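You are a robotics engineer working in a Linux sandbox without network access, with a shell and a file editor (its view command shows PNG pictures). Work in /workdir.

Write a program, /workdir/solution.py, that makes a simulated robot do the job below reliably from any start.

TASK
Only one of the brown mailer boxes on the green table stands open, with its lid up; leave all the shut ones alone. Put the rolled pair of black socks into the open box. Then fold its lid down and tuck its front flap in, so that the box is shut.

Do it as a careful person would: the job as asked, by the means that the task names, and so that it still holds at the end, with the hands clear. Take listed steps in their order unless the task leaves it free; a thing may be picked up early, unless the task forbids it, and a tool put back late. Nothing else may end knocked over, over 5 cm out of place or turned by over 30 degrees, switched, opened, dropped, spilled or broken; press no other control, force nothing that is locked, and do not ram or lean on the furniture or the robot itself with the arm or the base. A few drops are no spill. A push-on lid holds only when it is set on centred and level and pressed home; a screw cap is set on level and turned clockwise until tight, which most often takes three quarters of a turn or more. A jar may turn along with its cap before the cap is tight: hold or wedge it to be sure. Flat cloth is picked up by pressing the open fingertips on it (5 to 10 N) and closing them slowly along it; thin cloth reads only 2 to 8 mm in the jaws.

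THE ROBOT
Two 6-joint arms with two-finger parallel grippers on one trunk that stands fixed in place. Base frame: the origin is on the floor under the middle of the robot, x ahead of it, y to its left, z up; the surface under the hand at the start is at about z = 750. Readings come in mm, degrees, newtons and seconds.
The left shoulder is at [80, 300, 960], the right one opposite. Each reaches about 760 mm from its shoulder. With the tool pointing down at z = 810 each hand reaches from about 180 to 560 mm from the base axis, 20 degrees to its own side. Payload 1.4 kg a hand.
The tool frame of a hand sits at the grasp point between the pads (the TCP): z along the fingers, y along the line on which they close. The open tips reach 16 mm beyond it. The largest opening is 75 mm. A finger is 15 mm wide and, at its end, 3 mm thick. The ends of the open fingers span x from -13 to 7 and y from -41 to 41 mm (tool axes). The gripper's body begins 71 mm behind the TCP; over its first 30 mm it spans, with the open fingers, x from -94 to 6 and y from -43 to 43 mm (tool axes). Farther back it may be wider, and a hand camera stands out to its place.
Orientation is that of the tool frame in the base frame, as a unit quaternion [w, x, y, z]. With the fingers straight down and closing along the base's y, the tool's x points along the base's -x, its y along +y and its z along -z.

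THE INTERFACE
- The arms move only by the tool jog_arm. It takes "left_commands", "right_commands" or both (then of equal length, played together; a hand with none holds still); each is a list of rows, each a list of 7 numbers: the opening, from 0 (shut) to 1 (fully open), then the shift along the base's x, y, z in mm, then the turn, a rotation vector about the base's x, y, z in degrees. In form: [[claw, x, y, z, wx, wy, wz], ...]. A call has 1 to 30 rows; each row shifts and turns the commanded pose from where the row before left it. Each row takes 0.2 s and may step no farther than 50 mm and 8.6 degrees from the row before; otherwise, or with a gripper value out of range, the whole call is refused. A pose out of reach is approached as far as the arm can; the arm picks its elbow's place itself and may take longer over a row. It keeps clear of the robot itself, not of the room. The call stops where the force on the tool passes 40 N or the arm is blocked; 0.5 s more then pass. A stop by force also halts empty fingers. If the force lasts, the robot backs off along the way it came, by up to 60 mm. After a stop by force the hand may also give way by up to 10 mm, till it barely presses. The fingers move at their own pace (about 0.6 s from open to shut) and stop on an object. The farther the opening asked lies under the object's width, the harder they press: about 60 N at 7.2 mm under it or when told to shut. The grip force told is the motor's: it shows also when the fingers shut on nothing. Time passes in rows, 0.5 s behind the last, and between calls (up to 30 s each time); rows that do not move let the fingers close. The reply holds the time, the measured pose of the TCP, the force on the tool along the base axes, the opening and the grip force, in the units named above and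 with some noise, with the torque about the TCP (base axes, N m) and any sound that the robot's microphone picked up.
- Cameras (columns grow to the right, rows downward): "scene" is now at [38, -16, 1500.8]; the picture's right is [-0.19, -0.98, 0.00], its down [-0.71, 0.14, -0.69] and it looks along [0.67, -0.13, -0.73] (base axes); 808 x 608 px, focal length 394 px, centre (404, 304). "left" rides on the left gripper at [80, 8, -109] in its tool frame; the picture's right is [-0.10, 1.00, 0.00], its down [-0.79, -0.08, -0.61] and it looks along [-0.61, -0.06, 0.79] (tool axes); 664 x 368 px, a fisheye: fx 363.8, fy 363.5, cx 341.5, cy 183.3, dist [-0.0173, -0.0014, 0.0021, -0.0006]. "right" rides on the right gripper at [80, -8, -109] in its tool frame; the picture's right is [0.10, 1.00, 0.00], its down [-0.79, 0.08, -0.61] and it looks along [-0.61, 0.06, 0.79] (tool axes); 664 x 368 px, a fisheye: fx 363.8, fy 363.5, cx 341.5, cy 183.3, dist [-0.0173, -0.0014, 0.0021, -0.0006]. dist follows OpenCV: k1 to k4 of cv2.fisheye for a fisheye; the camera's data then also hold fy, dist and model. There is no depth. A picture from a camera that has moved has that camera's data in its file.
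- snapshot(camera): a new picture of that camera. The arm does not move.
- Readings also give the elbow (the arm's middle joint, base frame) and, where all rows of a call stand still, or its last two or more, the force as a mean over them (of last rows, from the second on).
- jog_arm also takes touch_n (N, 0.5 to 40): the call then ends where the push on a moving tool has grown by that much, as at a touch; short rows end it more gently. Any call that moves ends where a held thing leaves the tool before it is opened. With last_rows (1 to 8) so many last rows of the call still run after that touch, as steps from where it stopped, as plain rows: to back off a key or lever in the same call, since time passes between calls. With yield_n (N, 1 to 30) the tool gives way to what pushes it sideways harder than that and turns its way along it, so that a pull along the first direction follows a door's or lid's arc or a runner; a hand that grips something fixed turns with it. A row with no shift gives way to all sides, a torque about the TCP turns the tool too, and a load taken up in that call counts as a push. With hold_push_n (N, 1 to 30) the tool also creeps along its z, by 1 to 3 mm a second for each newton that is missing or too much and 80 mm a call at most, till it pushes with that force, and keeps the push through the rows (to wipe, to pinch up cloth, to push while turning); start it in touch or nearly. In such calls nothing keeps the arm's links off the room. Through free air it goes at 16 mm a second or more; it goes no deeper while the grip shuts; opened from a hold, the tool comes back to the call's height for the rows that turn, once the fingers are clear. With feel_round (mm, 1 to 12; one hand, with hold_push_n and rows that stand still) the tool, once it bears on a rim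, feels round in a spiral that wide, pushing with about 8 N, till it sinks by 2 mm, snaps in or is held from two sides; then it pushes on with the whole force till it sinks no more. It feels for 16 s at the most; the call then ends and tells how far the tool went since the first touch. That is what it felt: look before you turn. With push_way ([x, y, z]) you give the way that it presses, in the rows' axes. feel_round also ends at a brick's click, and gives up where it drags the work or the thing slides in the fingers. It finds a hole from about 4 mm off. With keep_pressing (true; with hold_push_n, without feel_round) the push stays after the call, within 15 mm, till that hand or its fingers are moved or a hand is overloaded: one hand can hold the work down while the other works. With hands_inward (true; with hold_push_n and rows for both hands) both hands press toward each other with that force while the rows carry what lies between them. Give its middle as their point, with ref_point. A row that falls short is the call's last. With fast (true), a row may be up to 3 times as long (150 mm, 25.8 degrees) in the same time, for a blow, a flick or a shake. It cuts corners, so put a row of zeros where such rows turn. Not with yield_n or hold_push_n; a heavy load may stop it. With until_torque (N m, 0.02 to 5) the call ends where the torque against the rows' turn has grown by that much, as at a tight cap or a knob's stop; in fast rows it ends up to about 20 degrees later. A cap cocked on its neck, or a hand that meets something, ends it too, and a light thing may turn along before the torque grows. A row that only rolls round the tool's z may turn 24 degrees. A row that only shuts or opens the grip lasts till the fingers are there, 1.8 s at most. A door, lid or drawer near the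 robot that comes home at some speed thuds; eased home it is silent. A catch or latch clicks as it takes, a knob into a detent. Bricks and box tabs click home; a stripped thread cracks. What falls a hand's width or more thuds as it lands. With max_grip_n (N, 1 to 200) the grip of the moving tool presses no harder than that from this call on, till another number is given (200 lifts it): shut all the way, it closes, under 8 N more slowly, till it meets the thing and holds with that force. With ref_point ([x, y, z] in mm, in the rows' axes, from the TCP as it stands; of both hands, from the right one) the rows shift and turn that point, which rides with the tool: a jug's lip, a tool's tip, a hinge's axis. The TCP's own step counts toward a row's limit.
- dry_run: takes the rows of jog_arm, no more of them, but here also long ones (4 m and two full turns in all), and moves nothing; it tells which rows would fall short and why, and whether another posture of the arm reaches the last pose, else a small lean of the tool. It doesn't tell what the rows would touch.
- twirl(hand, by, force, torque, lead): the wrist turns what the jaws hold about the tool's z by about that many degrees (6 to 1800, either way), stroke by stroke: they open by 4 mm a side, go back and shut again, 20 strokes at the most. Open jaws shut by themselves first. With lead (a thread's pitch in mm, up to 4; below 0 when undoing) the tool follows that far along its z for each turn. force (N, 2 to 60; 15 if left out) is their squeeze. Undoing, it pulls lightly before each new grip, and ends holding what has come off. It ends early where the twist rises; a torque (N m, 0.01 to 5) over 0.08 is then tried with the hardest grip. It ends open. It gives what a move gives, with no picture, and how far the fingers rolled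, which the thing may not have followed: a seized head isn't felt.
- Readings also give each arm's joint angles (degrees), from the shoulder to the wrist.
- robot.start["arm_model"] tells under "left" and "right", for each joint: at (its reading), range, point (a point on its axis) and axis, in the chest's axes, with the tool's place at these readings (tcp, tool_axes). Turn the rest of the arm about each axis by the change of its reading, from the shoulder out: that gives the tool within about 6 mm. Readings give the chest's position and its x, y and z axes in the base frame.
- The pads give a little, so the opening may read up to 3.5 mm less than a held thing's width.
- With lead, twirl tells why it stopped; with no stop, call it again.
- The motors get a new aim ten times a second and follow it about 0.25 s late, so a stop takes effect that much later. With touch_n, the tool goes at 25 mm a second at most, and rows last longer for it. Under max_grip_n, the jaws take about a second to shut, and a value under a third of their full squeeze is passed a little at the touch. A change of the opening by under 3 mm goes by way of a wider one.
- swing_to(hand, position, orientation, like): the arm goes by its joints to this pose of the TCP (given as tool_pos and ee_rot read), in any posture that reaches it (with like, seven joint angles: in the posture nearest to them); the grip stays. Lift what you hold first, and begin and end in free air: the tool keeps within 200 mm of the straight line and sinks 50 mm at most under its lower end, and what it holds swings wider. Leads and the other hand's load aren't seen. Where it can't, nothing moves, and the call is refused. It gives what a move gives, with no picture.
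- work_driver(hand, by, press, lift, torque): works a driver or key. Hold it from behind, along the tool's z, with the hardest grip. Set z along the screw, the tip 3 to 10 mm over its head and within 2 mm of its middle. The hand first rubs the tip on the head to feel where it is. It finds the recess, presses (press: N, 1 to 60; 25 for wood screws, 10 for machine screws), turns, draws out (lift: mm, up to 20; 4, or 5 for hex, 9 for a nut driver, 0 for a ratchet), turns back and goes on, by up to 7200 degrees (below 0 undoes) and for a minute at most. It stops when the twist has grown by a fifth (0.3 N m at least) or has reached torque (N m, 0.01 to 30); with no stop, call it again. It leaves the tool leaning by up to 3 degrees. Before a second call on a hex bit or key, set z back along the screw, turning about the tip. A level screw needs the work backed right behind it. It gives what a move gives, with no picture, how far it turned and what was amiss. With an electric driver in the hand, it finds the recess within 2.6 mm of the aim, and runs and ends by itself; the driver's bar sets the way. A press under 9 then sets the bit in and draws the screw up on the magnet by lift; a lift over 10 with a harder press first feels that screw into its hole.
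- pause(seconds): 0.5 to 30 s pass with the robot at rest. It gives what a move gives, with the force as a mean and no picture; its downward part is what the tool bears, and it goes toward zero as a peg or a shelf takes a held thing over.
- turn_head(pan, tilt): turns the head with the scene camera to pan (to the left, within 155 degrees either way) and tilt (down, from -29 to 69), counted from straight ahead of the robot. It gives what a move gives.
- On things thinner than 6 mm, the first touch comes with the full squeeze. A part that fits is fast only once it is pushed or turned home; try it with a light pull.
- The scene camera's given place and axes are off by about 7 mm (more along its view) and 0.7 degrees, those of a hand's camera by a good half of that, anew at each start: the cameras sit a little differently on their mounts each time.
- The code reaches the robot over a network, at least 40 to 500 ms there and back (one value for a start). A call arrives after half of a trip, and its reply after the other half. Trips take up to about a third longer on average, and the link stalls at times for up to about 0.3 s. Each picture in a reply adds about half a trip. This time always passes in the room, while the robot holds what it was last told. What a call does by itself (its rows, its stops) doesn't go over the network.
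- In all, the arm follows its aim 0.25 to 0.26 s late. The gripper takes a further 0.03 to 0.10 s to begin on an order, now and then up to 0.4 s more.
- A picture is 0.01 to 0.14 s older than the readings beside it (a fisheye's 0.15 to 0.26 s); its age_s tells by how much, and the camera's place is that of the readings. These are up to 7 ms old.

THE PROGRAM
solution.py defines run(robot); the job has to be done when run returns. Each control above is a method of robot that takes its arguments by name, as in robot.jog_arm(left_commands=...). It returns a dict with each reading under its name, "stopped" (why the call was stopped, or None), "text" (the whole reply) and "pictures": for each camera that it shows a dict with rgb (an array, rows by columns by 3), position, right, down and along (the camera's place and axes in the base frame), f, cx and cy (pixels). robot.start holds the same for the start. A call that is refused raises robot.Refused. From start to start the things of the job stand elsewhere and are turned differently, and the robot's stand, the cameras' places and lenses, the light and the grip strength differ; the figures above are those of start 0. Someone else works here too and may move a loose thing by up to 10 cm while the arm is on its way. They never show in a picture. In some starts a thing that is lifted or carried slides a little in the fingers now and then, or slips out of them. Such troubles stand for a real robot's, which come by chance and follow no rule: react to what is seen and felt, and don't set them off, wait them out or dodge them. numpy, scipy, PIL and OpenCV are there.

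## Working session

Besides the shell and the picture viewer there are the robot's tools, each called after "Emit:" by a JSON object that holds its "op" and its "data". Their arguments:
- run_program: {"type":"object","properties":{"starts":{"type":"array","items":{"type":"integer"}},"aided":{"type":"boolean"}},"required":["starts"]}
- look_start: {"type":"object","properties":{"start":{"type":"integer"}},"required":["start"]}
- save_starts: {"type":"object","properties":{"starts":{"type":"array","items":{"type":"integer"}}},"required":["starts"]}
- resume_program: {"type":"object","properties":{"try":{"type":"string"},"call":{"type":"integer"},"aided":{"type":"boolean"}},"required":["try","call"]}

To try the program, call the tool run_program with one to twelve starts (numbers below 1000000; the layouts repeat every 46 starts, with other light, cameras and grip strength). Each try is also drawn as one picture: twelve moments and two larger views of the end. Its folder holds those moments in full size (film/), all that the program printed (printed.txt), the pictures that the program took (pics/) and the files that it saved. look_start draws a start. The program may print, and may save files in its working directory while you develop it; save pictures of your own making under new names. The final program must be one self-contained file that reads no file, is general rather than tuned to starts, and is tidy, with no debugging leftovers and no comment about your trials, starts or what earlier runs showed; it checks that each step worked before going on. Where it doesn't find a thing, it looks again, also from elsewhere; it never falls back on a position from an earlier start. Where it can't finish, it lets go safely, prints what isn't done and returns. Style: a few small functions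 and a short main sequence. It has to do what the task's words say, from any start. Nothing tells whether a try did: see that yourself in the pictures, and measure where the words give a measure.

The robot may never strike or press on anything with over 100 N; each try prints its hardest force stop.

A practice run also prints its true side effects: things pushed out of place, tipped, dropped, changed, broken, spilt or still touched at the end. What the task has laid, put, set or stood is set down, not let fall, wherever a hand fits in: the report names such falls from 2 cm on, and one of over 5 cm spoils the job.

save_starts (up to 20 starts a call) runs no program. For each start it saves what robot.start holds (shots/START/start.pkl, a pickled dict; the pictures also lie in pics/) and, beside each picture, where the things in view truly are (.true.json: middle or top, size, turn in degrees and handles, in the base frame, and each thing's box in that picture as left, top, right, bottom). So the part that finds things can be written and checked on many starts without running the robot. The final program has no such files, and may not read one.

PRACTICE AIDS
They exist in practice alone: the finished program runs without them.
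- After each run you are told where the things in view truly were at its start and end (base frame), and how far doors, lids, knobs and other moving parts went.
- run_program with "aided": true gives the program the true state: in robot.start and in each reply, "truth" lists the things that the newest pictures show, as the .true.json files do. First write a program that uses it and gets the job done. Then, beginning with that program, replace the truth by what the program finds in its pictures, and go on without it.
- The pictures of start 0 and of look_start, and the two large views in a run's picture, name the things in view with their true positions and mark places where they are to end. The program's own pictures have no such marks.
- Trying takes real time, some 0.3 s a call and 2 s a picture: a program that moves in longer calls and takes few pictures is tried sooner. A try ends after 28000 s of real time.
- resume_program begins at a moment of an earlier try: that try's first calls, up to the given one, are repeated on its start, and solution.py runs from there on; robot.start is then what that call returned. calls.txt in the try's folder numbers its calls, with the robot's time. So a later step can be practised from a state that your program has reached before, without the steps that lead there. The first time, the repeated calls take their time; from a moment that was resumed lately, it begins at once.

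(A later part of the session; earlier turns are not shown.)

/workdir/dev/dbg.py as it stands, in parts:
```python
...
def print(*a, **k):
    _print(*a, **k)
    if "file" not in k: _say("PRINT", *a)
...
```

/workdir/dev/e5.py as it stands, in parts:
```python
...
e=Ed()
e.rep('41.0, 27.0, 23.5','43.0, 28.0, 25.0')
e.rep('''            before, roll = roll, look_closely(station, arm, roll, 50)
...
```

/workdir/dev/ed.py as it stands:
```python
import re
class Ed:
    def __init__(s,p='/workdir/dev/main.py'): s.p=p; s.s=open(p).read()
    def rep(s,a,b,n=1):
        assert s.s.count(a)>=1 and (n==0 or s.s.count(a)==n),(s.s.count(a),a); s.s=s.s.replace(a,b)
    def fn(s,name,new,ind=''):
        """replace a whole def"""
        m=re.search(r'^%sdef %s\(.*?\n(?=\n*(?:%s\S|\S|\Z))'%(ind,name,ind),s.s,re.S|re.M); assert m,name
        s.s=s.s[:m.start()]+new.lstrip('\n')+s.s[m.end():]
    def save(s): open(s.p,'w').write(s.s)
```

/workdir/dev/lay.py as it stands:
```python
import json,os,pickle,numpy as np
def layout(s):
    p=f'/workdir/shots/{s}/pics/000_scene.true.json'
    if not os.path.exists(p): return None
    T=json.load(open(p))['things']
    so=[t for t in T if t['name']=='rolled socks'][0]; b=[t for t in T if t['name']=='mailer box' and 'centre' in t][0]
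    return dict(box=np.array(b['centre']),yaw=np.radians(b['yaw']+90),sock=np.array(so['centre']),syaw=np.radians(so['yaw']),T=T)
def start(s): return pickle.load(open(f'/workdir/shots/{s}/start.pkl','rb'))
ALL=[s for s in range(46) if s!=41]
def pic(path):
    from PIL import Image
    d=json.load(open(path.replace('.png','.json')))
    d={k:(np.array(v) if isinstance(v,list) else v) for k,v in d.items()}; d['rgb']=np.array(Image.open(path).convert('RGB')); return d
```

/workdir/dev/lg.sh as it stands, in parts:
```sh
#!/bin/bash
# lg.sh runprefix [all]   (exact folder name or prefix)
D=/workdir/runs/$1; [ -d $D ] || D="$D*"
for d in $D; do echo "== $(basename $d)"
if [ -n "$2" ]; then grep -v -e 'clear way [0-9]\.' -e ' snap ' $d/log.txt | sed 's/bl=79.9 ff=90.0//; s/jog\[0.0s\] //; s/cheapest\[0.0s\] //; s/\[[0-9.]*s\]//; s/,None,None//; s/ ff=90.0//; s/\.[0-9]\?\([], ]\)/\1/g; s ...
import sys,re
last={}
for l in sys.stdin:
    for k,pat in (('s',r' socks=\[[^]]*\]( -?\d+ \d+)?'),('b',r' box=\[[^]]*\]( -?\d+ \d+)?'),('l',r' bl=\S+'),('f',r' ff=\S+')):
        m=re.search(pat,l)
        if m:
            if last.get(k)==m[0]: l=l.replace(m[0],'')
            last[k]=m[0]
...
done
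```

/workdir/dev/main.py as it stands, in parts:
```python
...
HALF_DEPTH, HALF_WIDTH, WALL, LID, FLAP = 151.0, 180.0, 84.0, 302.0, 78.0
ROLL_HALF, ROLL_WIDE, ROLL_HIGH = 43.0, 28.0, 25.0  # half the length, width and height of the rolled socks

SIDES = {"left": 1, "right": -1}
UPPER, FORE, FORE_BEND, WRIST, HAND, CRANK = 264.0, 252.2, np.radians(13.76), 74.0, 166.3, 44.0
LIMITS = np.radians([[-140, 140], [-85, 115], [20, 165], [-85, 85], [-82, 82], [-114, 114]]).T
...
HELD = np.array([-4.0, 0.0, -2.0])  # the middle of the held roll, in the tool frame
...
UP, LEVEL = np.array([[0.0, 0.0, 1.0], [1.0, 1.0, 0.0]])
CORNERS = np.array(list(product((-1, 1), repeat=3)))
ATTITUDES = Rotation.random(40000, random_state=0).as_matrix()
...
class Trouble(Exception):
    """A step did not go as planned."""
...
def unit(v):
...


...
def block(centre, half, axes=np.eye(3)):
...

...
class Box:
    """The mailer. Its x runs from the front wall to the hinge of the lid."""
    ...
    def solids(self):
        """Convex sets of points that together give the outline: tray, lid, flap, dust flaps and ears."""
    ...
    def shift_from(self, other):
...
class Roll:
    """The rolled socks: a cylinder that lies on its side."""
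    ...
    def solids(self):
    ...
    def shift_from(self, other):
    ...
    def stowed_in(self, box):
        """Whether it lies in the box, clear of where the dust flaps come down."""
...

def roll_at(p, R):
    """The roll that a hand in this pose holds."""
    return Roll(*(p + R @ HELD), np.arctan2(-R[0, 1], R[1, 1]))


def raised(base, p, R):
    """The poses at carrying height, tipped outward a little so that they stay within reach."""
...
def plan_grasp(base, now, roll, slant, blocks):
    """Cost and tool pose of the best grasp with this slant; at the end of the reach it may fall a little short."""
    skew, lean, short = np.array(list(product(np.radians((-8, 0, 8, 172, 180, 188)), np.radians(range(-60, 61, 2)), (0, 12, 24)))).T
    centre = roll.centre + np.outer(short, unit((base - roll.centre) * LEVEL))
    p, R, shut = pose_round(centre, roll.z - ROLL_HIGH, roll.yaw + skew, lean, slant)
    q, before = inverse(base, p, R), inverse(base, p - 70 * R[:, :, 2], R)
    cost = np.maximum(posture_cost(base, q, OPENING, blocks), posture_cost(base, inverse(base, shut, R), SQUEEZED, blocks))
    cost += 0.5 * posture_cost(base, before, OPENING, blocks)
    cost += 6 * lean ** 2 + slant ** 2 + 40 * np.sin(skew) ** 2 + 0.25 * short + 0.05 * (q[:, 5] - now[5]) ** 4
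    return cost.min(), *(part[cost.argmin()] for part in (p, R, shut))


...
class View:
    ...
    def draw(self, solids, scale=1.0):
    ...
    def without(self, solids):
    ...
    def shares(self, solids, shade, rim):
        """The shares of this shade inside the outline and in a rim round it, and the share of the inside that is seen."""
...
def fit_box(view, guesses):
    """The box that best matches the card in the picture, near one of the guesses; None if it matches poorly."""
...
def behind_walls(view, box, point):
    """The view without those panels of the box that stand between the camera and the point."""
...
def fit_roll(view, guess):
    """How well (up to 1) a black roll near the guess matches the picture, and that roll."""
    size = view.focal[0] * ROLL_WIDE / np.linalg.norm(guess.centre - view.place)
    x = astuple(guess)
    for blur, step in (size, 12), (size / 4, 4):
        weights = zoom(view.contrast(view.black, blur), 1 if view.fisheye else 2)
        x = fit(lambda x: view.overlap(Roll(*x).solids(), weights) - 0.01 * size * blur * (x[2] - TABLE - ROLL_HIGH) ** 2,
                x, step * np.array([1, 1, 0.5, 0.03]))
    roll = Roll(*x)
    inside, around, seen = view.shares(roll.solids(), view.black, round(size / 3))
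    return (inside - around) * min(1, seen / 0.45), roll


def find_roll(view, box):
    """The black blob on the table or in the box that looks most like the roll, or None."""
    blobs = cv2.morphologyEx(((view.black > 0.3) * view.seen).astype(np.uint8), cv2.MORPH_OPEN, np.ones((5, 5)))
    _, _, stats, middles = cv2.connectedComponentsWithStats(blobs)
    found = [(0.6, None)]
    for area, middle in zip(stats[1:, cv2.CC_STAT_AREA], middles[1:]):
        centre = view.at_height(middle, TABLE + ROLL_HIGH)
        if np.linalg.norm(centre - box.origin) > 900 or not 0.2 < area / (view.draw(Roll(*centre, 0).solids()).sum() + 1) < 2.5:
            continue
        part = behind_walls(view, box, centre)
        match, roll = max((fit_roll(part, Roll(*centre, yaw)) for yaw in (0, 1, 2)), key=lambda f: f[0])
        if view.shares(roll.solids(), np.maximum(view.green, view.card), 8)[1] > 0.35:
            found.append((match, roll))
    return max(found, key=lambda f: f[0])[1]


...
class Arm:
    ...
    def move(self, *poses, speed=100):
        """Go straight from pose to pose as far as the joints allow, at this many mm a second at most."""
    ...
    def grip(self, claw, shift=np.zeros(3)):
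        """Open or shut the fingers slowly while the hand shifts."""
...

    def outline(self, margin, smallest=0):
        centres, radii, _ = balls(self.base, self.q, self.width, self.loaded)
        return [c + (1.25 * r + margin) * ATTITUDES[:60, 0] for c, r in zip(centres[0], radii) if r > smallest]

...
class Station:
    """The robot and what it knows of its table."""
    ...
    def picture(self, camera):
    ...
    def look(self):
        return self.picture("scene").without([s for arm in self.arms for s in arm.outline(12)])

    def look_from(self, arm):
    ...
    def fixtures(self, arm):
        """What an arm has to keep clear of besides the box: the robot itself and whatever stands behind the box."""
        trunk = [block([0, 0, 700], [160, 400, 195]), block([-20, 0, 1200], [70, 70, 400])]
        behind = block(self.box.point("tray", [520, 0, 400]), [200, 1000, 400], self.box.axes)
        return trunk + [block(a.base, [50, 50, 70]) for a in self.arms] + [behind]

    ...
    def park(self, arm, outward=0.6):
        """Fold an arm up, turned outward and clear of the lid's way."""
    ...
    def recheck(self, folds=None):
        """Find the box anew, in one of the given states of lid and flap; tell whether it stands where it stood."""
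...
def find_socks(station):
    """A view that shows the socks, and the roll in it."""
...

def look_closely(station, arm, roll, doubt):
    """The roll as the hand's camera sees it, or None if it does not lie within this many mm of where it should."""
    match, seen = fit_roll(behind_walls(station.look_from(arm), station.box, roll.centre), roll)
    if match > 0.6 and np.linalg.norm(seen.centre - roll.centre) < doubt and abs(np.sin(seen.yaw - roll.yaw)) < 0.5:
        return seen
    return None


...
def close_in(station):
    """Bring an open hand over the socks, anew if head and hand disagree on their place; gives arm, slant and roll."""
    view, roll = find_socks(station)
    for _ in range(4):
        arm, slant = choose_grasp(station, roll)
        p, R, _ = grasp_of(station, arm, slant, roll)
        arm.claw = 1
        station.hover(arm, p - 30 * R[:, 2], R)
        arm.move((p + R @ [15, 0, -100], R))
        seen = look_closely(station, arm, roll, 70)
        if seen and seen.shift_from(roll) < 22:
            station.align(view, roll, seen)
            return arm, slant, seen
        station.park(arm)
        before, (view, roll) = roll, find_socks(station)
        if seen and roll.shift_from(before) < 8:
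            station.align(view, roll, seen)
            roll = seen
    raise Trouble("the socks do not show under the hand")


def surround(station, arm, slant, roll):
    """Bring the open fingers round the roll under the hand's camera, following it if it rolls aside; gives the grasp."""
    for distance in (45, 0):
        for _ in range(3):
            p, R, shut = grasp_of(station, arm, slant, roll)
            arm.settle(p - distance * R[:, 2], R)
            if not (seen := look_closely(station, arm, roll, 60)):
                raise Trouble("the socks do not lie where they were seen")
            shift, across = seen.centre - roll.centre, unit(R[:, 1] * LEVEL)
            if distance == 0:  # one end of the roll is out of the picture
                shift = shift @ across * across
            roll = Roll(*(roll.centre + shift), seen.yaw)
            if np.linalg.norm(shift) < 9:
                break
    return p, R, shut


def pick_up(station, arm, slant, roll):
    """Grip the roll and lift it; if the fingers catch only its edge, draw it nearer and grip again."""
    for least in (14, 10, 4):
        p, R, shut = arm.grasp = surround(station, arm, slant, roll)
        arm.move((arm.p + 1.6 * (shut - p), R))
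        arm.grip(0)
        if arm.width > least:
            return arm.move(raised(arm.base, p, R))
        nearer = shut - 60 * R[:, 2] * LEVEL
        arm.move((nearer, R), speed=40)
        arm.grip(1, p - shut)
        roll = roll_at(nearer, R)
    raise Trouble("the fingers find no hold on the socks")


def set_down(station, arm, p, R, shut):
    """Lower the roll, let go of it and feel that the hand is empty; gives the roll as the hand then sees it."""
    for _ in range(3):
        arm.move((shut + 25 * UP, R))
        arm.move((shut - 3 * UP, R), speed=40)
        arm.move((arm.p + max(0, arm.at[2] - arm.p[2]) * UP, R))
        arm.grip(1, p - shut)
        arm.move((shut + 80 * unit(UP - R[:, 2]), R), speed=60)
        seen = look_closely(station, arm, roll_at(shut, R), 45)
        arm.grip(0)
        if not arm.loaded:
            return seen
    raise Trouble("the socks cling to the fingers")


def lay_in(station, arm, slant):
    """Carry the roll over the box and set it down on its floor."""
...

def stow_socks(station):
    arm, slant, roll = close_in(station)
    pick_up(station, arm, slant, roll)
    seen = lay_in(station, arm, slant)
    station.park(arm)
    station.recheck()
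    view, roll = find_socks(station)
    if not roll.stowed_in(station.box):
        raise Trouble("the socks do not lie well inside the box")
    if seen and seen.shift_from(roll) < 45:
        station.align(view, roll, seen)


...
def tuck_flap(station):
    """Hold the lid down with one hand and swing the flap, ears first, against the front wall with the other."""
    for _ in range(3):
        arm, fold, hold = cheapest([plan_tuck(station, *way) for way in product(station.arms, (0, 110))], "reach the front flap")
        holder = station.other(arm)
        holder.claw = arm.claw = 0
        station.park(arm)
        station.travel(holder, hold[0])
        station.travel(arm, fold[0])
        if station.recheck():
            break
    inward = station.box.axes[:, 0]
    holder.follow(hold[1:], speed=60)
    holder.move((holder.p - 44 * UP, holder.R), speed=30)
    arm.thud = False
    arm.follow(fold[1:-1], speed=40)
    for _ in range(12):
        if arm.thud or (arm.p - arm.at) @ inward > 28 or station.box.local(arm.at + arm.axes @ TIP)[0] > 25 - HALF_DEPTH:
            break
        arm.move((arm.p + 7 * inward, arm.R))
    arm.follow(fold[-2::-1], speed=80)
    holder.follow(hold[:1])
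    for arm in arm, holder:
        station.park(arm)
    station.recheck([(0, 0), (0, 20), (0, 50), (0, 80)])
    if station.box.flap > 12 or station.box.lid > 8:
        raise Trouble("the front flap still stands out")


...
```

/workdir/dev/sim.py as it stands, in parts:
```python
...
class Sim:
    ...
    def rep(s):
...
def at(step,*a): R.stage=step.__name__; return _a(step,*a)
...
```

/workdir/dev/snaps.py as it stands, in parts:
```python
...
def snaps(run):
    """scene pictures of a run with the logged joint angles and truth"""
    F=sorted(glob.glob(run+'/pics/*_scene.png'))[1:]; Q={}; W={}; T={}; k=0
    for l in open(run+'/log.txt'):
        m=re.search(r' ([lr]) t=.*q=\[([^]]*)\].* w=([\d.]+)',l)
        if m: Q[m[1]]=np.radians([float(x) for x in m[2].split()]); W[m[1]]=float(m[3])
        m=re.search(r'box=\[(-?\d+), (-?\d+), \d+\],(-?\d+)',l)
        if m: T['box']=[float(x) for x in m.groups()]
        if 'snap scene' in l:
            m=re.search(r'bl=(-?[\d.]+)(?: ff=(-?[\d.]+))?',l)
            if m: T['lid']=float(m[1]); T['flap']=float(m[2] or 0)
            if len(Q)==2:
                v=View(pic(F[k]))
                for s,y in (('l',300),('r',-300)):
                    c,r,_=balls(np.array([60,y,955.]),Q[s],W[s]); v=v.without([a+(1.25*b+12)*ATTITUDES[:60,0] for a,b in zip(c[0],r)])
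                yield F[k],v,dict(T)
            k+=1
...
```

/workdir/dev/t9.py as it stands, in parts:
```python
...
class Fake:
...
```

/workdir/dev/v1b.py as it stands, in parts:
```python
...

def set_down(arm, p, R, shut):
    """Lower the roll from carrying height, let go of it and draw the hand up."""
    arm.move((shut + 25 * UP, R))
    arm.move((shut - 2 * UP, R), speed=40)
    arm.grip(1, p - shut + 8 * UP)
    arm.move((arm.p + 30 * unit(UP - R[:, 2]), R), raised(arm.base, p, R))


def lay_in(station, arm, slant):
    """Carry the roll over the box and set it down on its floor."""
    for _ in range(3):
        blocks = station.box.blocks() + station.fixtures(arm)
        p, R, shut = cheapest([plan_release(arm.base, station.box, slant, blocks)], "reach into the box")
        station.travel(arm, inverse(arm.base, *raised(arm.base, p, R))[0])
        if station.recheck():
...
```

View /workdir/pics/a.png

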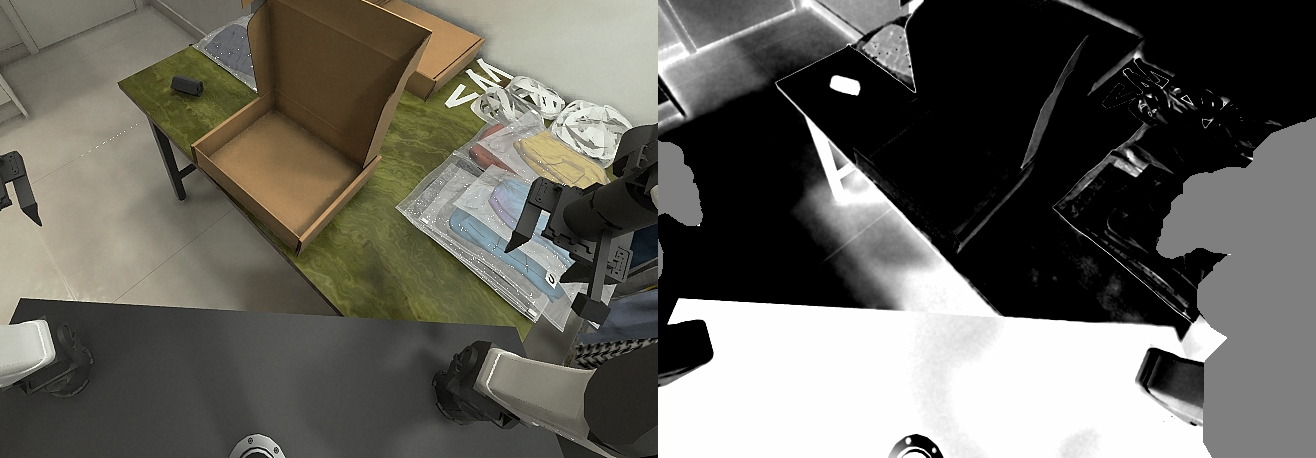

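```bash
cd /workdir/dev; F='grep -v -e q=.-\?3[345].-1[345] -e ==== -e ^reach -e ^take'; ./lg.sh 018_start15 all | $F | sed -n '/fit_box 6[23][09] -21/,/find_roll/p' | head -11 | cut -c1-170; ./lg.sh 018_start45 all | $F | sed -n '/sweep/,$p' | head -24 | cut -c1-150
```

```text
fit_box 629 -212 -131 lid 79 flap 98 [98 37 79]
#45 l t=87 n=7 at=[590 -171 811] err=[5 -2 19] 2 q=[-40 83 22 19 4 -15] F=[-1 1 1] w=25 socks=[601 -169 785]
#46 l t=89 n=2 at=[593 -175 791] err=[3 -1 11] 1 q=[-40 87 19 16 4 -15] F=[0 0 0] w=22 socks=[608 -175 784]
#47 l t=90 n=1 at=[592 -174 791] err=[1 0 0] 0 q=[-40 88 16 19 4 -15] F=[0 0 0] w=22 socks=[607 -174 784]
#48 l t=94 n=16 at=[592 -174 796] err=[1 0 5] 0 q=[-40 88 16 20 3 -15] F=[0 0 0] w=75 socks=[608 -183 777]
#49 l t=96 n=7 at=[562 -147 845] err=[0 0 -8] 1 q=[-40 63 54 8 4 -15] F=[9 -7 0] w=75 ff=89
fit_roll 0.00 [602 -168 775] 155
#52 l t=105 n=16 at=[561 -146 842] err=[-2 1 -10] 1 q=[-40 62 55 7 4 -15] F=[4 -3 0] w=0
#53 l t=106 n=4 at=[562 -148 919] err=[-1 -1 -10] 0 q=[-40 60 43 22 4 -15] F=[-6 6 -2] w=0
fit_box 633 -212 -131 lid 77 flap 98 [98 36 100]
find_roll [616 -211 775] 144 local [-13 -10 25]
sweep the lid down 9.3
#44 l t=92 n=26 at=[744 127 1014] err=[0 1 -2] 0 q=[-3 67 43 -31 53 0] F=[-11 0 0] w=0
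fit_box 572 -104 -89 lid 80 flap 87 [94 11 100]
 #47 !! ['heard: thud'] None
#47 l t=102 n=30 at=[576 38 950] err=[3 2 -6] 0 q=[-12 50 65 13 70 22] F=[13 0 0] w=0 ff=79 bl=0 box=[568 -91 792] -90 0
fit_box 568 -105 -89 lid 0 flap 81 [98 0 98]
#52 r t=121 n=15 at=[571 -178 907] err=[-2 -2 2] 0 q=[9 38 72 45 0 69] F=[-8 -1 0] w=0
#53 l t=127 n=24 at=[337 -103 890] err=[-4 3 1] 0 q=[-67 41 74 45 -28 32] F=[-3 10 0] w=0
fit_box 570 -105 -89 lid 0 flap 81 [95 0 42]
#56 r t=132 n=6 at=[576 -176 856] err=[1 0 8] 0 q=[8 45 72 40 -5 68] F=[0 1 2] w=0
#57 r t=134 n=8 at=[581 -173 845] err=[6 4 41] 3 q=[7 46 75 35 -8 68] F=[0 -2 11] w=0 box=[573 -88 792] -90 0 socks=[545 -71 777]
#58 l t=138 n=16 at=[377 -108 800] err=[-1 0 9] 0 q=[-67 61 67 35 -44 36] F=[-3 6 3] w=0 ff=22 box=[575 -88 792] -89 0 socks=[547 -70 777]
#59 l t=139 n=1 at=[381 -107 800] err=[-4 1 9] 0 q=[-67 61 67 34 -43 37] F=[-3 5 1] w=0 ff=19 box=[577 -87 792] -89 0 socks=[548 -70 777]
#60 l t=140 n=1 at=[387 -107 798] err=[-5 1 7] 0 q=[-66 61 66 34 -43 37] F=[-6 11 3] w=0 ff=14 box=[579 -87 792] -89 0 socks=[549 -70 777]
#61 l t=140 n=1 at=[392 -107 799] err=[-7 1 8] 0 q=[-65 62 66 34 -43 38] F=[-4 5 2] w=0 ff=12 box=[582 -87 792] -89 0 socks=[551 -70 777]
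#62 l t=141 n=1 at=[400 -107 798] err=[-7 1 7] 0 q=[-65 62 64 34 -43 39] F=[-4 4 2] w=0 ff=6 box=[585 -87 792] -89 0 socks=[554 -70 777]
#63 l t=142 n=1 at=[407 -107 798] err=[-7 1 7] 0 q=[-64 63 63 34 -42 40] F=[-4 5 3] w=0 ff=2 box=[588 -87 792] -89 0 socks=[557 -70 777]
 #64 !! ['heard: thud'] None
#64 l t=143 n=1 at=[411 -107 794] err=[-9 0 3] 0 q=[-63 64 61 35 -42 41] F=[-5 7 2] w=0 box=[590 -87 792] -90 0 socks=[558 -69 777]
#65 l t=146 n=13 at=[343 -106 882] err=[1 0 -6] 1 q=[-67 43 72 45 -28 33] F=[2 -5 0] w=0
#66 r t=147 n=3 at=[573 -178 898] err=[0 -2 -7] 0 q=[9 40 71 44 0 69] F=[-2 0 -3] w=0 ff=0 box=[588 -87 792] -90 0 socks=[557 -70 777]
fit_box 589 -101 -89 lid 0 flap 0 [97 0 100]
PRINT The socks are in the box and the box is shut.
```

```bash
cd /workdir/dev; cat > e6.py <<'E'
from ed import *
e=Ed()
e.rep('43.0, 28.0, 25.0','41.0, 27.0, 23.5')
e.rep('''    x = astuple(guess)
''','''    x, stiffness = astuple(guess), 1e-4 if view.fisheye else 5e-3
''')
e.rep('0.01 * size * blur * (x[2]','stiffness * size * blur * (x[2]')
e.rep('''            if not (seen := look_closely(station, arm, roll, 60)):
                raise Trouble("the socks do not lie where they were seen")
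            shift, across = seen.centre - roll.centre, unit(R[:, 1] * LEVEL)
            if distance == 0:  # one end of the roll is out of the picture
                shift = shift @ across * across
            roll = Roll(*(roll.centre + shift), seen.yaw)
            if np.linalg.norm(shift) < 9:
                break
''','''            before, roll = roll, look_closely(station, arm, roll)
            if not roll:
                raise Trouble("the socks do not lie where they were seen")
            if roll.shift_from(before) < 9:
                break
''')
e.fn('look_closely','''
def look_closely(station, arm, roll):
    """The roll as the hand's camera sees it, or None if it does not lie near where it should."""
    match, seen = fit_roll(behind_walls(station.look_from(arm), station.box, roll.centre), roll)
    near = seen.shift_from(roll) < 65 and abs(seen.z - roll.z) < 40 and abs(np.sin(seen.yaw - roll.yaw)) < 0.5
    return seen if match > 0.6 and near else None
''')
e.rep('look_closely(station, arm, roll, 70)','look_closely(station, arm, roll)')
e.rep('np.radians(range(-60, 61, 2)), (0, 12, 24)','np.radians(range(-66, 67, 3)), range(0, 49, 8)')
e.fn('set_down','''
def set_down(arm, p, R, shut):
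    """Lower the roll, let go of it and feel that the hand comes away empty."""
    for _ in range(3):
        arm.move((shut + 25 * UP, R))
        arm.move((shut - 3 * UP, R), speed=40)
        arm.move((arm.p + max(0, arm.at[2] - arm.p[2]) * UP, R))
        arm.grip(1, p - shut)
        arm.move((shut + 80 * unit(2 * UP - R[:, 2]), R), speed=60)
        arm.grip(0)
        if not arm.loaded:
            return
    raise Trouble("the socks cling to the fingers")
''')
e.rep('set_down(station, arm,','set_down(arm,',2)
e.fn('stow_socks','''
def stow_socks(station):
    arm, slant, roll = close_in(station)
    pick_up(station, arm, slant, roll)
    lay_in(station, arm, slant)
    station.park(arm)
    station.recheck()
    if not find_socks(station)[1].stowed_in(station.box):
        raise Trouble("the socks do not lie well inside the box")
''')
e.rep('''def roll_at(p, R):
    """The roll that a hand in this pose holds."""
    return Roll(*(p + R @ HELD), np.arctan2(-R[0, 1], R[1, 1]))


''','')
e.rep('roll = roll_at(nearer, R)','roll = Roll(*(nearer + R @ HELD), np.arctan2(-R[0, 1], R[1, 1]))')
e.rep('holder.p - 44 * UP,','holder.p - 44 * UP - 12 * inward,')
e.rep('arm.outline(12)','arm.outline()')
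e.rep('def outline(self, margin, smallest=0):','def outline(self):')
e.rep('(1.25 * r + margin) * ATTITUDES[:60, 0] for c, r in zip(centres[0], radii) if r > smallest]','(1.25 * r + 20) * ATTITUDES[:60, 0] for c, r in zip(centres[0], radii)]')
e.rep('''        if view.shares(roll.solids(), np.maximum(view.green, view.card), 8)[1] > 0.35:
            found.append((match, roll))
''','''        rim = cv2.morphologyEx(view.draw(roll.solids()), cv2.MORPH_GRADIENT, np.ones((21, 21))) > view.draw(roll.solids())
        ground = ((np.maximum(view.green, view.card) > 0) * view.seen)[rim].sum() / (rim.sum() + 1)
        if match > 0.55 and ground > 0.4:
            found.append((match + ground, roll))
''')
e.rep('found = [(0.6, None)]','found = [(0, None)]')
e.save()
s=Ed('sim.py'); s.rep('775','773.5'); s.save()
E
python3 e6.py; cat > t24.py <<'E'
"""all roll candidates (match, ground) on saved starts and run pictures"""
from snaps import *
from t9 import Fake
import main,sys,inspect
src=inspect.getsource(find_roll).replace('        if match > 0.55','        C.append((match,ground,roll))\n        if match > 0.55'); main.C=C=[]; exec(src,main.__dict__)
main.camera_offset=lambda *a: np.zeros(3)
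good=[];bad=[]
def test(name,v,b,t):
    C.clear(); r=main.find_roll(v,b)
    for m,g,c in C:
        (good if np.linalg.norm(c.centre-t)<55 else bad).append((round(float(m),2),round(float(g),2),name,c.centre[:2].astype(int).tolist()))
    if not r or np.linalg.norm(r.centre-t)>55: print('MISS',name,r and r.centre)
if sys.argv[1]=='s':
  for s in range(60):
    L=layout(s)
    if L: v=Station(Fake(start(s))).look(); test(s,v,fit_box(v,[Box(*L['box'][:2],L['yaw'])]),L['sock'])
else:
  for run in sum([sorted(glob.glob(f'../runs/{p}*')) for p in sys.argv[1:]],[]):
    for f,v,T in snaps(run):
        if T['lid']>40 and T['sock'][2]<800 and T['box'][0]<800: test(f[8:-10].replace('start','').replace('/pics',''),v,fit_box(v,[Box(*T['box'][:2],np.radians(T['box'][2]+90))]),T['sock'])
print(len(good),'good: lowest match',sorted(good)[:4],'lowest ground',sorted(good,key=lambda g:g[1])[:4]); print('bad',sorted(bad,key=lambda g:-min(g[0]-.55,g[1]-.4))[:4])
E
python3 - <<'E'
import sys; sys.path.insert(0,'/workdir/dev')
from ed import *
s=Ed('/workdir/dev/snaps.py'); s.rep("        if 'snap scene' in l:","        m=re.search(r'socks=\\[(.*?)\\]',l)\n        if m: T['sock']=np.array(m[1].split(','),float)\n        if 'snap scene' in l:"); s.rep('1.25*b+12','1.25*b+20'); s.rep('955.','952.'); s.save()
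E
export OMP_NUM_THREADS=1; (python3 t24.py s > /tmp/o1 & python3 t24.py 015 018 > /tmp/o2; wait); cat /tmp/o1 /tmp/o2
```

```text
59 good: lowest match [(0.79, 0.92, 26, [746, 248]), (0.8, 0.85, 10, [743, 207]), (0.84, 0.88, 56, [737, 214]), (0.85, 0.89, 42, [775, 194])] lowest ground [(0.9, 0.46, 31, [667, 330]), (0.96, 0.49, 19, [719, 346]), (0.89, 0.49, 39, [762, 381]), (0.97, 0.59, 52, [449, 263])]
bad [(0.8, 0.84, 37, [145, -251]), (0.7, 0.52, 51, [1296, 53]), (0.56, 0.48, 3, [1315, 95]), (0.59, 0.35, 13, [447, -147])]
MISS 015_12/011 None
MISS 015_12/013 None
33 good: lowest match [(0.79, 1.0, '018_27/041', [810, 261]), (0.79, 1.0, '018_27/043', [810, 261]), (0.79, 1.0, '018_27/045', [809, 260]), (0.79, 1.0, '018_27/047', [808, 260])] lowest ground [(0.93, 0.89, '018_15/011', [780, 142]), (0.93, 0.89, '018_15/013', [779, 142]), (0.93, 0.9, '018_15/026', [779, 142]), (0.89, 0.98, '018_24/062', [457, 53])]
bad [(0.39, 0.49, '015_12/057', [318, -332]), (0.18, 0.0, '015_12/011', [55, 1034]), (0.18, 0.0, '015_12/013', [55, 1034]), (0.3, 0.0, '015_24/011', [1210, 456])]
```

```bash
cd /workdir/dev; cat > e7.py <<'E'
from ed import *
e=Ed()
e.rep('box.origin) > 900','box.origin) > 700')
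e.rep('''        return self.picture("scene").without([s for arm in self.arms for s in arm.outline()])''','''        deck = TRUNK[0] + CORNERS[1::2] * TRUNK[1]
        return self.picture("scene").without([deck] + [s for arm in self.arms for s in arm.outline()])''')
e.rep('block([0, 0, 700], [160, 400, 195])','block(*TRUNK)')
e.rep('''UPPER, FORE,''','''TRUNK = np.array([[0, 0, 700], [160, 400, 195]])  # its middle and half its size
UPPER, FORE,''')
e.save()
E
python3 e7.py; export OMP_NUM_THREADS=1; (python3 t24.py s > /tmp/o1 & python3 sim.py 0 27 15 12 > /tmp/o2; wait); cat /tmp/o1 /tmp/o2; cat main.py dbg.py > ../solution.py
```

```text
59 good: lowest match [(0.79, 0.92, 26, [746, 248]), (0.8, 0.85, 10, [743, 207]), (0.84, 0.88, 56, [737, 214]), (0.85, 0.89, 42, [775, 194])] lowest ground [(0.9, 0.46, 31, [667, 330]), (0.96, 0.49, 19, [719, 346]), (0.89, 0.49, 39, [762, 381]), (0.97, 0.59, 52, [449, 263])]
bad [(0.59, 0.35, 13, [447, -147]), (0.5, 0.4, 39, [450, 230]), (0.61, 0.35, 39, [225, -8]), (0.52, 0.35, 50, [237, -18])]
27 ta_box 5.3 L re_socks 5.3 re_box 0.0 re_lid 0.2 R sw_down 1.9 re_flap 1.5 L 366 7s
15 ta_box 8.5 L re_socks 4.8 re_box 3.3 re_lid 0.4 R sw_down 2.8 re_flap 1.7 L (7, 'set_down:719') 389 6s
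12 ta_box 0.1 L re_socks 0.1 re_box 0.0 re_lid 0.3 R sw_down 2.9 re_flap 22.4 R 382 9s
```

Emit:
{"op": "run_program", "data": {"starts": [27,42,14,8], "aided": true}}

```text
start 27: the program ran to its end; ended at 79 s after 46 calls; force stops 0; side effects: none; picture: runs/019_start27/film.png
truly, at the start (base frame, mm): rolled socks middle [786.0, 267.0, 780.0], turned -108.0 degrees; mailer box top [537.0, -41.0, 753.0], turned -132.0 degrees; mailer box lid middle [631.0, -124.0, 979.0], turned to 79.9 degrees (shut 0.0, open 112.0); front flap middle [603.0, -99.0, 1166.0], turned to 90.0 degrees (shut 0.0, open 90.0); dust flap middle [496.0, -227.0, 971.0], turned to 0.0 degrees (shut 0.0, open 60.0); bagged grey top middle [380.0, -509.0, 783.0], turned -136.0 degrees; bagged light blue top middle [359.0, -530.0, 798.0], turned -133.0 degrees; bagged black top middle [405.0, -524.0, 764.0], turned -137.0 degrees; bagged rainbow top middle [370.0, -599.0, 815.0], turned -138.0 degrees; mailer box middle [538.0, -42.0, 792.0], turned -132.0 degrees; bagged orange sweatshirt middle [570.0, -683.0, 775.0], turned -138.0 degrees; dust flap middle [717.0, 23.0, 971.0], turned to 0.0 degrees (shut 0.0, open 60.0)
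truly, at the end (base frame, mm): rolled socks middle [850.0, 198.0, 780.0], turned -100.0 degrees; mailer box top [537.0, -41.0, 753.0], turned -132.0 degrees; mailer box lid middle [631.0, -124.0, 979.0], turned to 79.9 degrees (shut 0.0, open 112.0); front flap middle [603.0, -99.0, 1166.0], turned to 90.0 degrees (shut 0.0, open 90.0); bagged light blue top middle [359.0, -530.0, 798.0], turned -133.0 degrees; bagged grey top middle [380.0, -509.0, 783.0], turned -136.0 degrees; bagged rainbow top middle [370.0, -599.0, 815.0], turned -138.0 degrees; bagged black top middle [405.0, -524.0, 764.0], turned -137.0 degrees; dust flap middle [496.0, -227.0, 971.0], turned to 0.0 degrees (shut 0.0, open 60.0)
truly, parts that move: mailer box lid turns from 0 (shut) to 112 (open) degrees: 79.9 at the start, 79.9 to 79.9 on the way, 79.9 at the end; front flap turns from 0 (shut) to 90 (open) degrees: 90 at the start, 90 to 90 on the way, 90 at the end; dust flap turns from 0 (shut) to 60 (open) degrees: 0 at the start, 0 to 0 on the way, 0 at the end; dust flap turns from 0 (shut) to 60 (open) degrees: 0 at the start, 0 to 0 on the way, 0 at the end; dust flap turns from 0 (shut) to 60 (open) degrees: 0 at the start, 0 to 0 on the way, 0 at the end
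stow_socks: no hand can reach the socks
stow_socks: no hand can take the socks to the box
stow_socks: no hand can take the socks to the box
stow_socks: no hand can take the socks to the box
stow_socks: no hand can take the socks to the box
stow_socks: no hand can take the socks to the box
Not done: stow socks, fold lid, tuck flap

start 42: the program ran to its end; ended at 464 s after 221 calls; force stops 1, the hardest at 40 N; side effects: none; picture: runs/019_start42/film.png
truly, at the start (base frame, mm): rolled socks middle [773.0, 192.0, 780.0], turned 101.0 degrees; mailer box top [553.0, -115.0, 753.0], turned -135.0 degrees; mailer box lid middle [641.0, -203.0, 979.0], turned to 79.9 degrees (shut 0.0, open 112.0); front flap middle [615.0, -176.0, 1166.0], turned to 90.0 degrees (shut 0.0, open 90.0); dust flap middle [500.0, -298.0, 971.0], turned to 0.0 degrees (shut 0.0, open 60.0); bagged grey top middle [310.0, -509.0, 783.0], turned -136.0 degrees; bagged light blue top middle [288.0, -530.0, 798.0], turned -133.0 degrees; bagged black top middle [334.0, -524.0, 764.0], turned -137.0 degrees; bagged rainbow top middle [300.0, -599.0, 815.0], turned -138.0 degrees; mailer box middle [554.0, -115.0, 792.0], turned -135.0 degrees; bagged orange sweatshirt middle [499.0, -683.0, 775.0], turned -138.0 degrees
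truly, at the end (base frame, mm): rolled socks middle [530.0, -109.0, 777.0]; mailer box lid middle [554.0, -115.0, 832.0], turned to -0.0 degrees (shut 0.0, open 112.0); front flap middle [449.0, -10.0, 793.0], turned to 0.1 degrees (shut 0.0, open 90.0); bagged light blue top middle [288.0, -530.0, 798.0], turned -133.0 degrees; bagged grey top middle [310.0, -509.0, 783.0], turned -136.0 degrees; bagged rainbow top middle [300.0, -599.0, 815.0], turned -138.0 degrees; bagged black top middle [334.0, -524.0, 764.0], turned -137.0 degrees; dust flap middle [437.0, -236.0, 798.0], turned to 0.9 degrees (shut 0.0, open 60.0); bagged yellow top middle [475.0, -724.0, 797.0], turned -147.0 degrees; bagged orange sweatshirt middle [499.0, -683.0, 775.0], turned -138.0 degrees
truly, parts that move: mailer box lid turns from 0 (shut) to 112 (open) degrees: 79.9 at the start, -0 to 79.9 on the way, -0 at the end; front flap turns from 0 (shut) to 90 (open) degrees: 90 at the start, 0.1 to 90 on the way, 0.1 at the end; dust flap turns from 0 (shut) to 60 (open) degrees: 0 at the start, 0 to 0.9 on the way, 0.9 at the end; dust flap turns from 0 (shut) to 60 (open) degrees: 0 at the start, 0 to 0.3 on the way, 0.3 at the end; dust flap turns from 0 (shut) to 60 (open) degrees: 0 at the start, 0 to 0 on the way, 0 at the end; front flap turns from 0 (shut) to 90 (open) degrees: 90 at the start, 90 to 90 on the way, 90 at the end; front flap turns from 0 (shut) to 90 (open) degrees: 0 at the start, 0 to 0 on the way, 0 at the end; dust flap turns from 0 (shut) to 60 (open) degrees: 0 at the start, 0 to 0 on the way, 0 at the end
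stow_socks: the socks do not lie where they were seen
stow_socks: the left arm stopped in row 2 (left hand): the force on the tool passed its limit at 40 N (the readings are from after the stop); the commanded pose is now the measured one
stow_socks: the socks do not show under the hand
stow_socks: the left arm fell short
The socks are in the box and the box is shut.

start 14: the program ran to its end; ended at 151 s after 70 calls; force stops 0; side effects: none; picture: runs/019_start14/film.png
truly, at the start (base frame, mm): rolled socks middle [650.0, 206.0, 780.0], turned 24.0 degrees; mailer box top [483.0, -28.0, 753.0], turned -132.0 degrees; mailer box lid middle [575.0, -111.0, 979.0], turned to 80.0 degrees (shut 0.0, open 112.0); front flap middle [548.0, -86.0, 1166.0], turned to 90.0 degrees (shut 0.0, open 90.0); dust flap middle [439.0, -213.0, 971.0], turned to 0.0 degrees (shut 0.0, open 60.0); bagged grey top middle [310.0, -509.0, 783.0], turned -136.0 degrees; bagged light blue top middle [288.0, -530.0, 798.0], turned -133.0 degrees; bagged black top middle [334.0, -524.0, 764.0], turned -137.0 degrees; bagged rainbow top middle [300.0, -599.0, 815.0], turned -138.0 degrees; mailer box middle [484.0, -28.0, 792.0], turned -132.0 degrees; dust flap middle [664.0, 34.0, 971.0], turned to 0.0 degrees (shut 0.0, open 60.0); bagged orange sweatshirt middle [499.0, -683.0, 775.0], turned -138.0 degrees
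truly, at the end (base frame, mm): rolled socks middle [443.0, -4.0, 777.0]; mailer box lid middle [484.0, -28.0, 832.0], turned to -0.0 degrees (shut 0.0, open 112.0); front flap middle [374.0, 72.0, 793.0], turned to 0.1 degrees (shut 0.0, open 90.0); bagged light blue top middle [288.0, -530.0, 798.0], turned -133.0 degrees; bagged grey top middle [310.0, -509.0, 783.0], turned -136.0 degrees; bagged rainbow top middle [300.0, -599.0, 815.0], turned -138.0 degrees; bagged black top middle [334.0, -524.0, 764.0], turned -137.0 degrees; dust flap middle [373.0, -154.0, 798.0], turned to 1.0 degrees (shut 0.0, open 60.0); bagged yellow top middle [475.0, -724.0, 797.0], turned -147.0 degrees; bagged orange sweatshirt middle [499.0, -683.0, 775.0], turned -138.0 degrees
truly, parts that move: mailer box lid turns from 0 (shut) to 112 (open) degrees: 80 at the start, -0 to 80 on the way, -0 at the end; front flap turns from 0 (shut) to 90 (open) degrees: 90 at the start, -0 to 90 on the way, 0.1 at the end; dust flap turns from 0 (shut) to 60 (open) degrees: 0 at the start, 0 to 0.1 on the way, 0.1 at the end; dust flap turns from 0 (shut) to 60 (open) degrees: 0 at the start, 0 to 0.3 on the way, 0.3 at the end; dust flap turns from 0 (shut) to 60 (open) degrees: 0 at the start, 0 to 1 on the way, 1 at the end; dust flap turns from 0 (shut) to 60 (open) degrees: 0.2 at the start, 0.2 to 0.3 on the way, 0.3 at the end; dust flap turns from 0 (shut) to 60 (open) degrees: 0.4 at the start, 0.4 to 1 on the way, 1 at the end; dust flap turns from 0 (shut) to 60 (open) degrees: 0.4 at the start, 0.4 to 1 on the way, 1 at the end
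The socks are in the box and the box is shut.

start 8: the program ran to its end; ended at 170 s after 76 calls; force stops 0; side effects: none; picture: runs/019_start8/film.png
truly, at the start (base frame, mm): rolled socks middle [752.0, 204.0, 780.0], turned -132.0 degrees; mailer box top [602.0, -228.0, 753.0], turned -139.0 degrees; mailer box lid middle [684.0, -322.0, 979.0], turned to 79.9 degrees (shut 0.0, open 112.0); front flap middle [660.0, -294.0, 1166.0], turned to 90.0 degrees (shut 0.0, open 90.0); dust flap middle [537.0, -407.0, 971.0], turned to 0.0 degrees (shut 0.0, open 60.0); mailer box middle [603.0, -228.0, 792.0], turned -139.0 degrees; bagged grey top middle [239.0, -509.0, 783.0], turned -136.0 degrees; bagged black top middle [264.0, -524.0, 764.0], turned -137.0 degrees; bagged light blue top middle [217.0, -530.0, 798.0], turned -133.0 degrees; bagged rainbow top middle [229.0, -599.0, 815.0], turned -138.0 degrees; bagged orange sweatshirt middle [428.0, -683.0, 775.0], turned -138.0 degrees; dust flap middle [789.0, -188.0, 971.0], turned to 0.0 degrees (shut 0.0, open 60.0); front flap middle [805.0, -358.0, 793.0], turned to 0.0 degrees (shut 0.0, open 90.0); bagged yellow top middle [404.0, -724.0, 797.0], turned -147.0 degrees; ribbon middle [697.0, -591.0, 751.0], its own corners [[764.0, -617.0, 751.0], [726.0, -652.0, 751.0], [711.0, -661.0, 751.0], [753.0, -631.0, 751.0]], 100% lying open
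truly, at the end (base frame, mm): rolled socks middle [581.0, -176.0, 780.0]; mailer box lid middle [603.0, -228.0, 832.0], turned to -0.0 degrees (shut 0.0, open 112.0); front flap middle [506.0, -116.0, 793.0], turned to 0.1 degrees (shut 0.0, open 90.0); bagged light blue top middle [217.0, -530.0, 798.0], turned -133.0 degrees; bagged grey top middle [239.0, -509.0, 783.0], turned -136.0 degrees; bagged black top middle [264.0, -524.0, 764.0], turned -137.0 degrees; bagged rainbow top middle [229.0, -599.0, 815.0], turned -138.0 degrees; dust flap middle [478.0, -340.0, 798.0], turned to 1.0 degrees (shut 0.0, open 60.0); bagged orange sweatshirt middle [428.0, -683.0, 775.0], turned -138.0 degrees; bagged yellow top middle [404.0, -724.0, 797.0], turned -147.0 degrees
truly, parts that move: mailer box lid turns from 0 (shut) to 112 (open) degrees: 79.9 at the start, -0 to 79.9 on the way, -0 at the end; front flap turns from 0 (shut) to 90 (open) degrees: 90 at the start, 90 to 90 on the way, 90 at the end; dust flap turns from 0 (shut) to 60 (open) degrees: 0 at the start, 0 to 0.1 on the way, 0.1 at the end; dust flap turns from 0 (shut) to 60 (open) degrees: 0 at the start, 0 to 0.1 on the way, 0.1 at the end; front flap turns from 0 (shut) to 90 (open) degrees: 0 at the start, 0 to 0 on the way, 0 at the end; front flap turns from 0 (shut) to 90 (open) degrees: 90 at the start, 0.1 to 90 on the way, 0.1 at the end; dust flap turns from 0 (shut) to 60 (open) degrees: 0 at the start, 0 to 1 on the way, 1 at the end; front flap turns from 0 (shut) to 90 (open) degrees: 0 at the start, 0 to 0 on the way, 0 at the end
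The socks are in the box and the box is shut.
```

```bash
cd /workdir/dev; python3 sm.py 019
```

```text
019_start14 B478,-29,-131,80,85 R650,205 l-12 r.92:655,199 A5,-6 c_socks_17.3 r.92:659,196 c_socks_27.3 r.89:666,194 w31 w28 R447,-11 #46:thud(e6) B480,-32,-132,-1,83 #63:thud(e22) B483,-34,-131,0,2 OK
019_start27 B531,-38,-131,81,84 B530,-38,-130,82,104 R772,273 l-30 r.00:546,78 R837,205 c_box_17.0 l-12 c_socks_17.0 r.87:856,194 R837,206 A19,-11 c_box_23.7 l-24 c_socks_23.7 r.85:860,196 A4,2 <<stow_socks: no hand can reach the socks>> R856,198 <<stow_socks: no hand can take the socks to the box>> R856,198 <<stow_socks: no hand can take the socks to the box>> R858,199 <<stow_socks: no hand can take the socks to the box>> R855,198 <<stow_socks: no hand can take the socks to the box>> R856,198 <<stow_socks: no hand can take the socks to the box>> <<Not done: stow socks, fold lid, tuck flap>>
019_start42 B555,-118,-134,79,89 R774,200 l-36 r.00:765,225 R812,257 c_box_9.4 l-30 c_socks_9.1 r.58:812,270 R811,256 c_box_9.4 l-30 c_socks_9.1 r.61:813,268 A2,11 c_socks_8.3 r.65:788,269 c_socks_5.6 r.76:785,270 c_socks_5.7 r.76:798,266 c_socks_7.6 r.66:814,257 c_socks_12.7 r.50:825,246 <<stow_socks: the socks do not lie where they were seen>> R831,224 c_box_15.4 l0 c_socks_15.1 r.89:838,223 A7,-1 c_socks_15.3 r.81:835,222 c_socks_14.1 r.68:840,222 #71: stopped in row 2 (left hand): the force on the tool passed its limit at 40 N (the readings are from after the stop) <<stow_socks: the left arm stopped in row 2 (left hand): the force on the tool passed its limit at 40 N (the readings are from after the stop); the commanded pose is now the measured one>> w52 w22 R813,233 c_box_10.3 l-24 c_socks_10.0 r.93:768,180 R813,233 c_box_10.2 l0 c_socks_9.9 r.69:808,236 R812,233 c_box_10.2 l-24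 c_socks_9.9 r.95:767,180 R813,233 c_box_10.2 l-24 c_socks_10.0 r.93:771,181 R814,233 <<stow_socks: the socks do not show under the hand>> R814,233 c_box_11.3 l-18 c_socks_11.0 r.92:773,188 R813,233 A-40,-44 c_box_5.4 l-24 c_socks_5.1 r.89:786,194 A13,5 c_socks_5.6 r.89:789,201 c_socks_6.1 r.74:790,204 w11 r.91:756,200 r.92:759,194 r.87:758,201 w13 #153:left hand out of reach, approached as far as the arm can: row 9 (row 9: the arm is stretched; short by 10.0 mm and 0.0 degrees) <<stow_socks: the left arm fell short>> R760,198 l-12 r.91:763,197 A3,-1 r.91:763,203 r.88:763,206 w23 B541,-138,-133,79,90 R522,-134 #200:thud(e5) B540,-135,-134,-2,83 #215:thud(e16) B543,-139,-134,2,5 OK
019_start8 B599,-219,-139,79,90 R750,217 c_box_5.7 l-42 r.85:756,210 A6,-7 c_socks_16.3 r.85:756,212 r.78:789,190 c_socks_18.4 r.85:784,181 c_socks_10.8 r.81:779,180 w25 B602,-227,-140,80,90 w21 R586,-174 #53:thud(e5) B598,-220,-140,0,79 #70:thud(e18) B600,-223,-140,0,-2 OK
```

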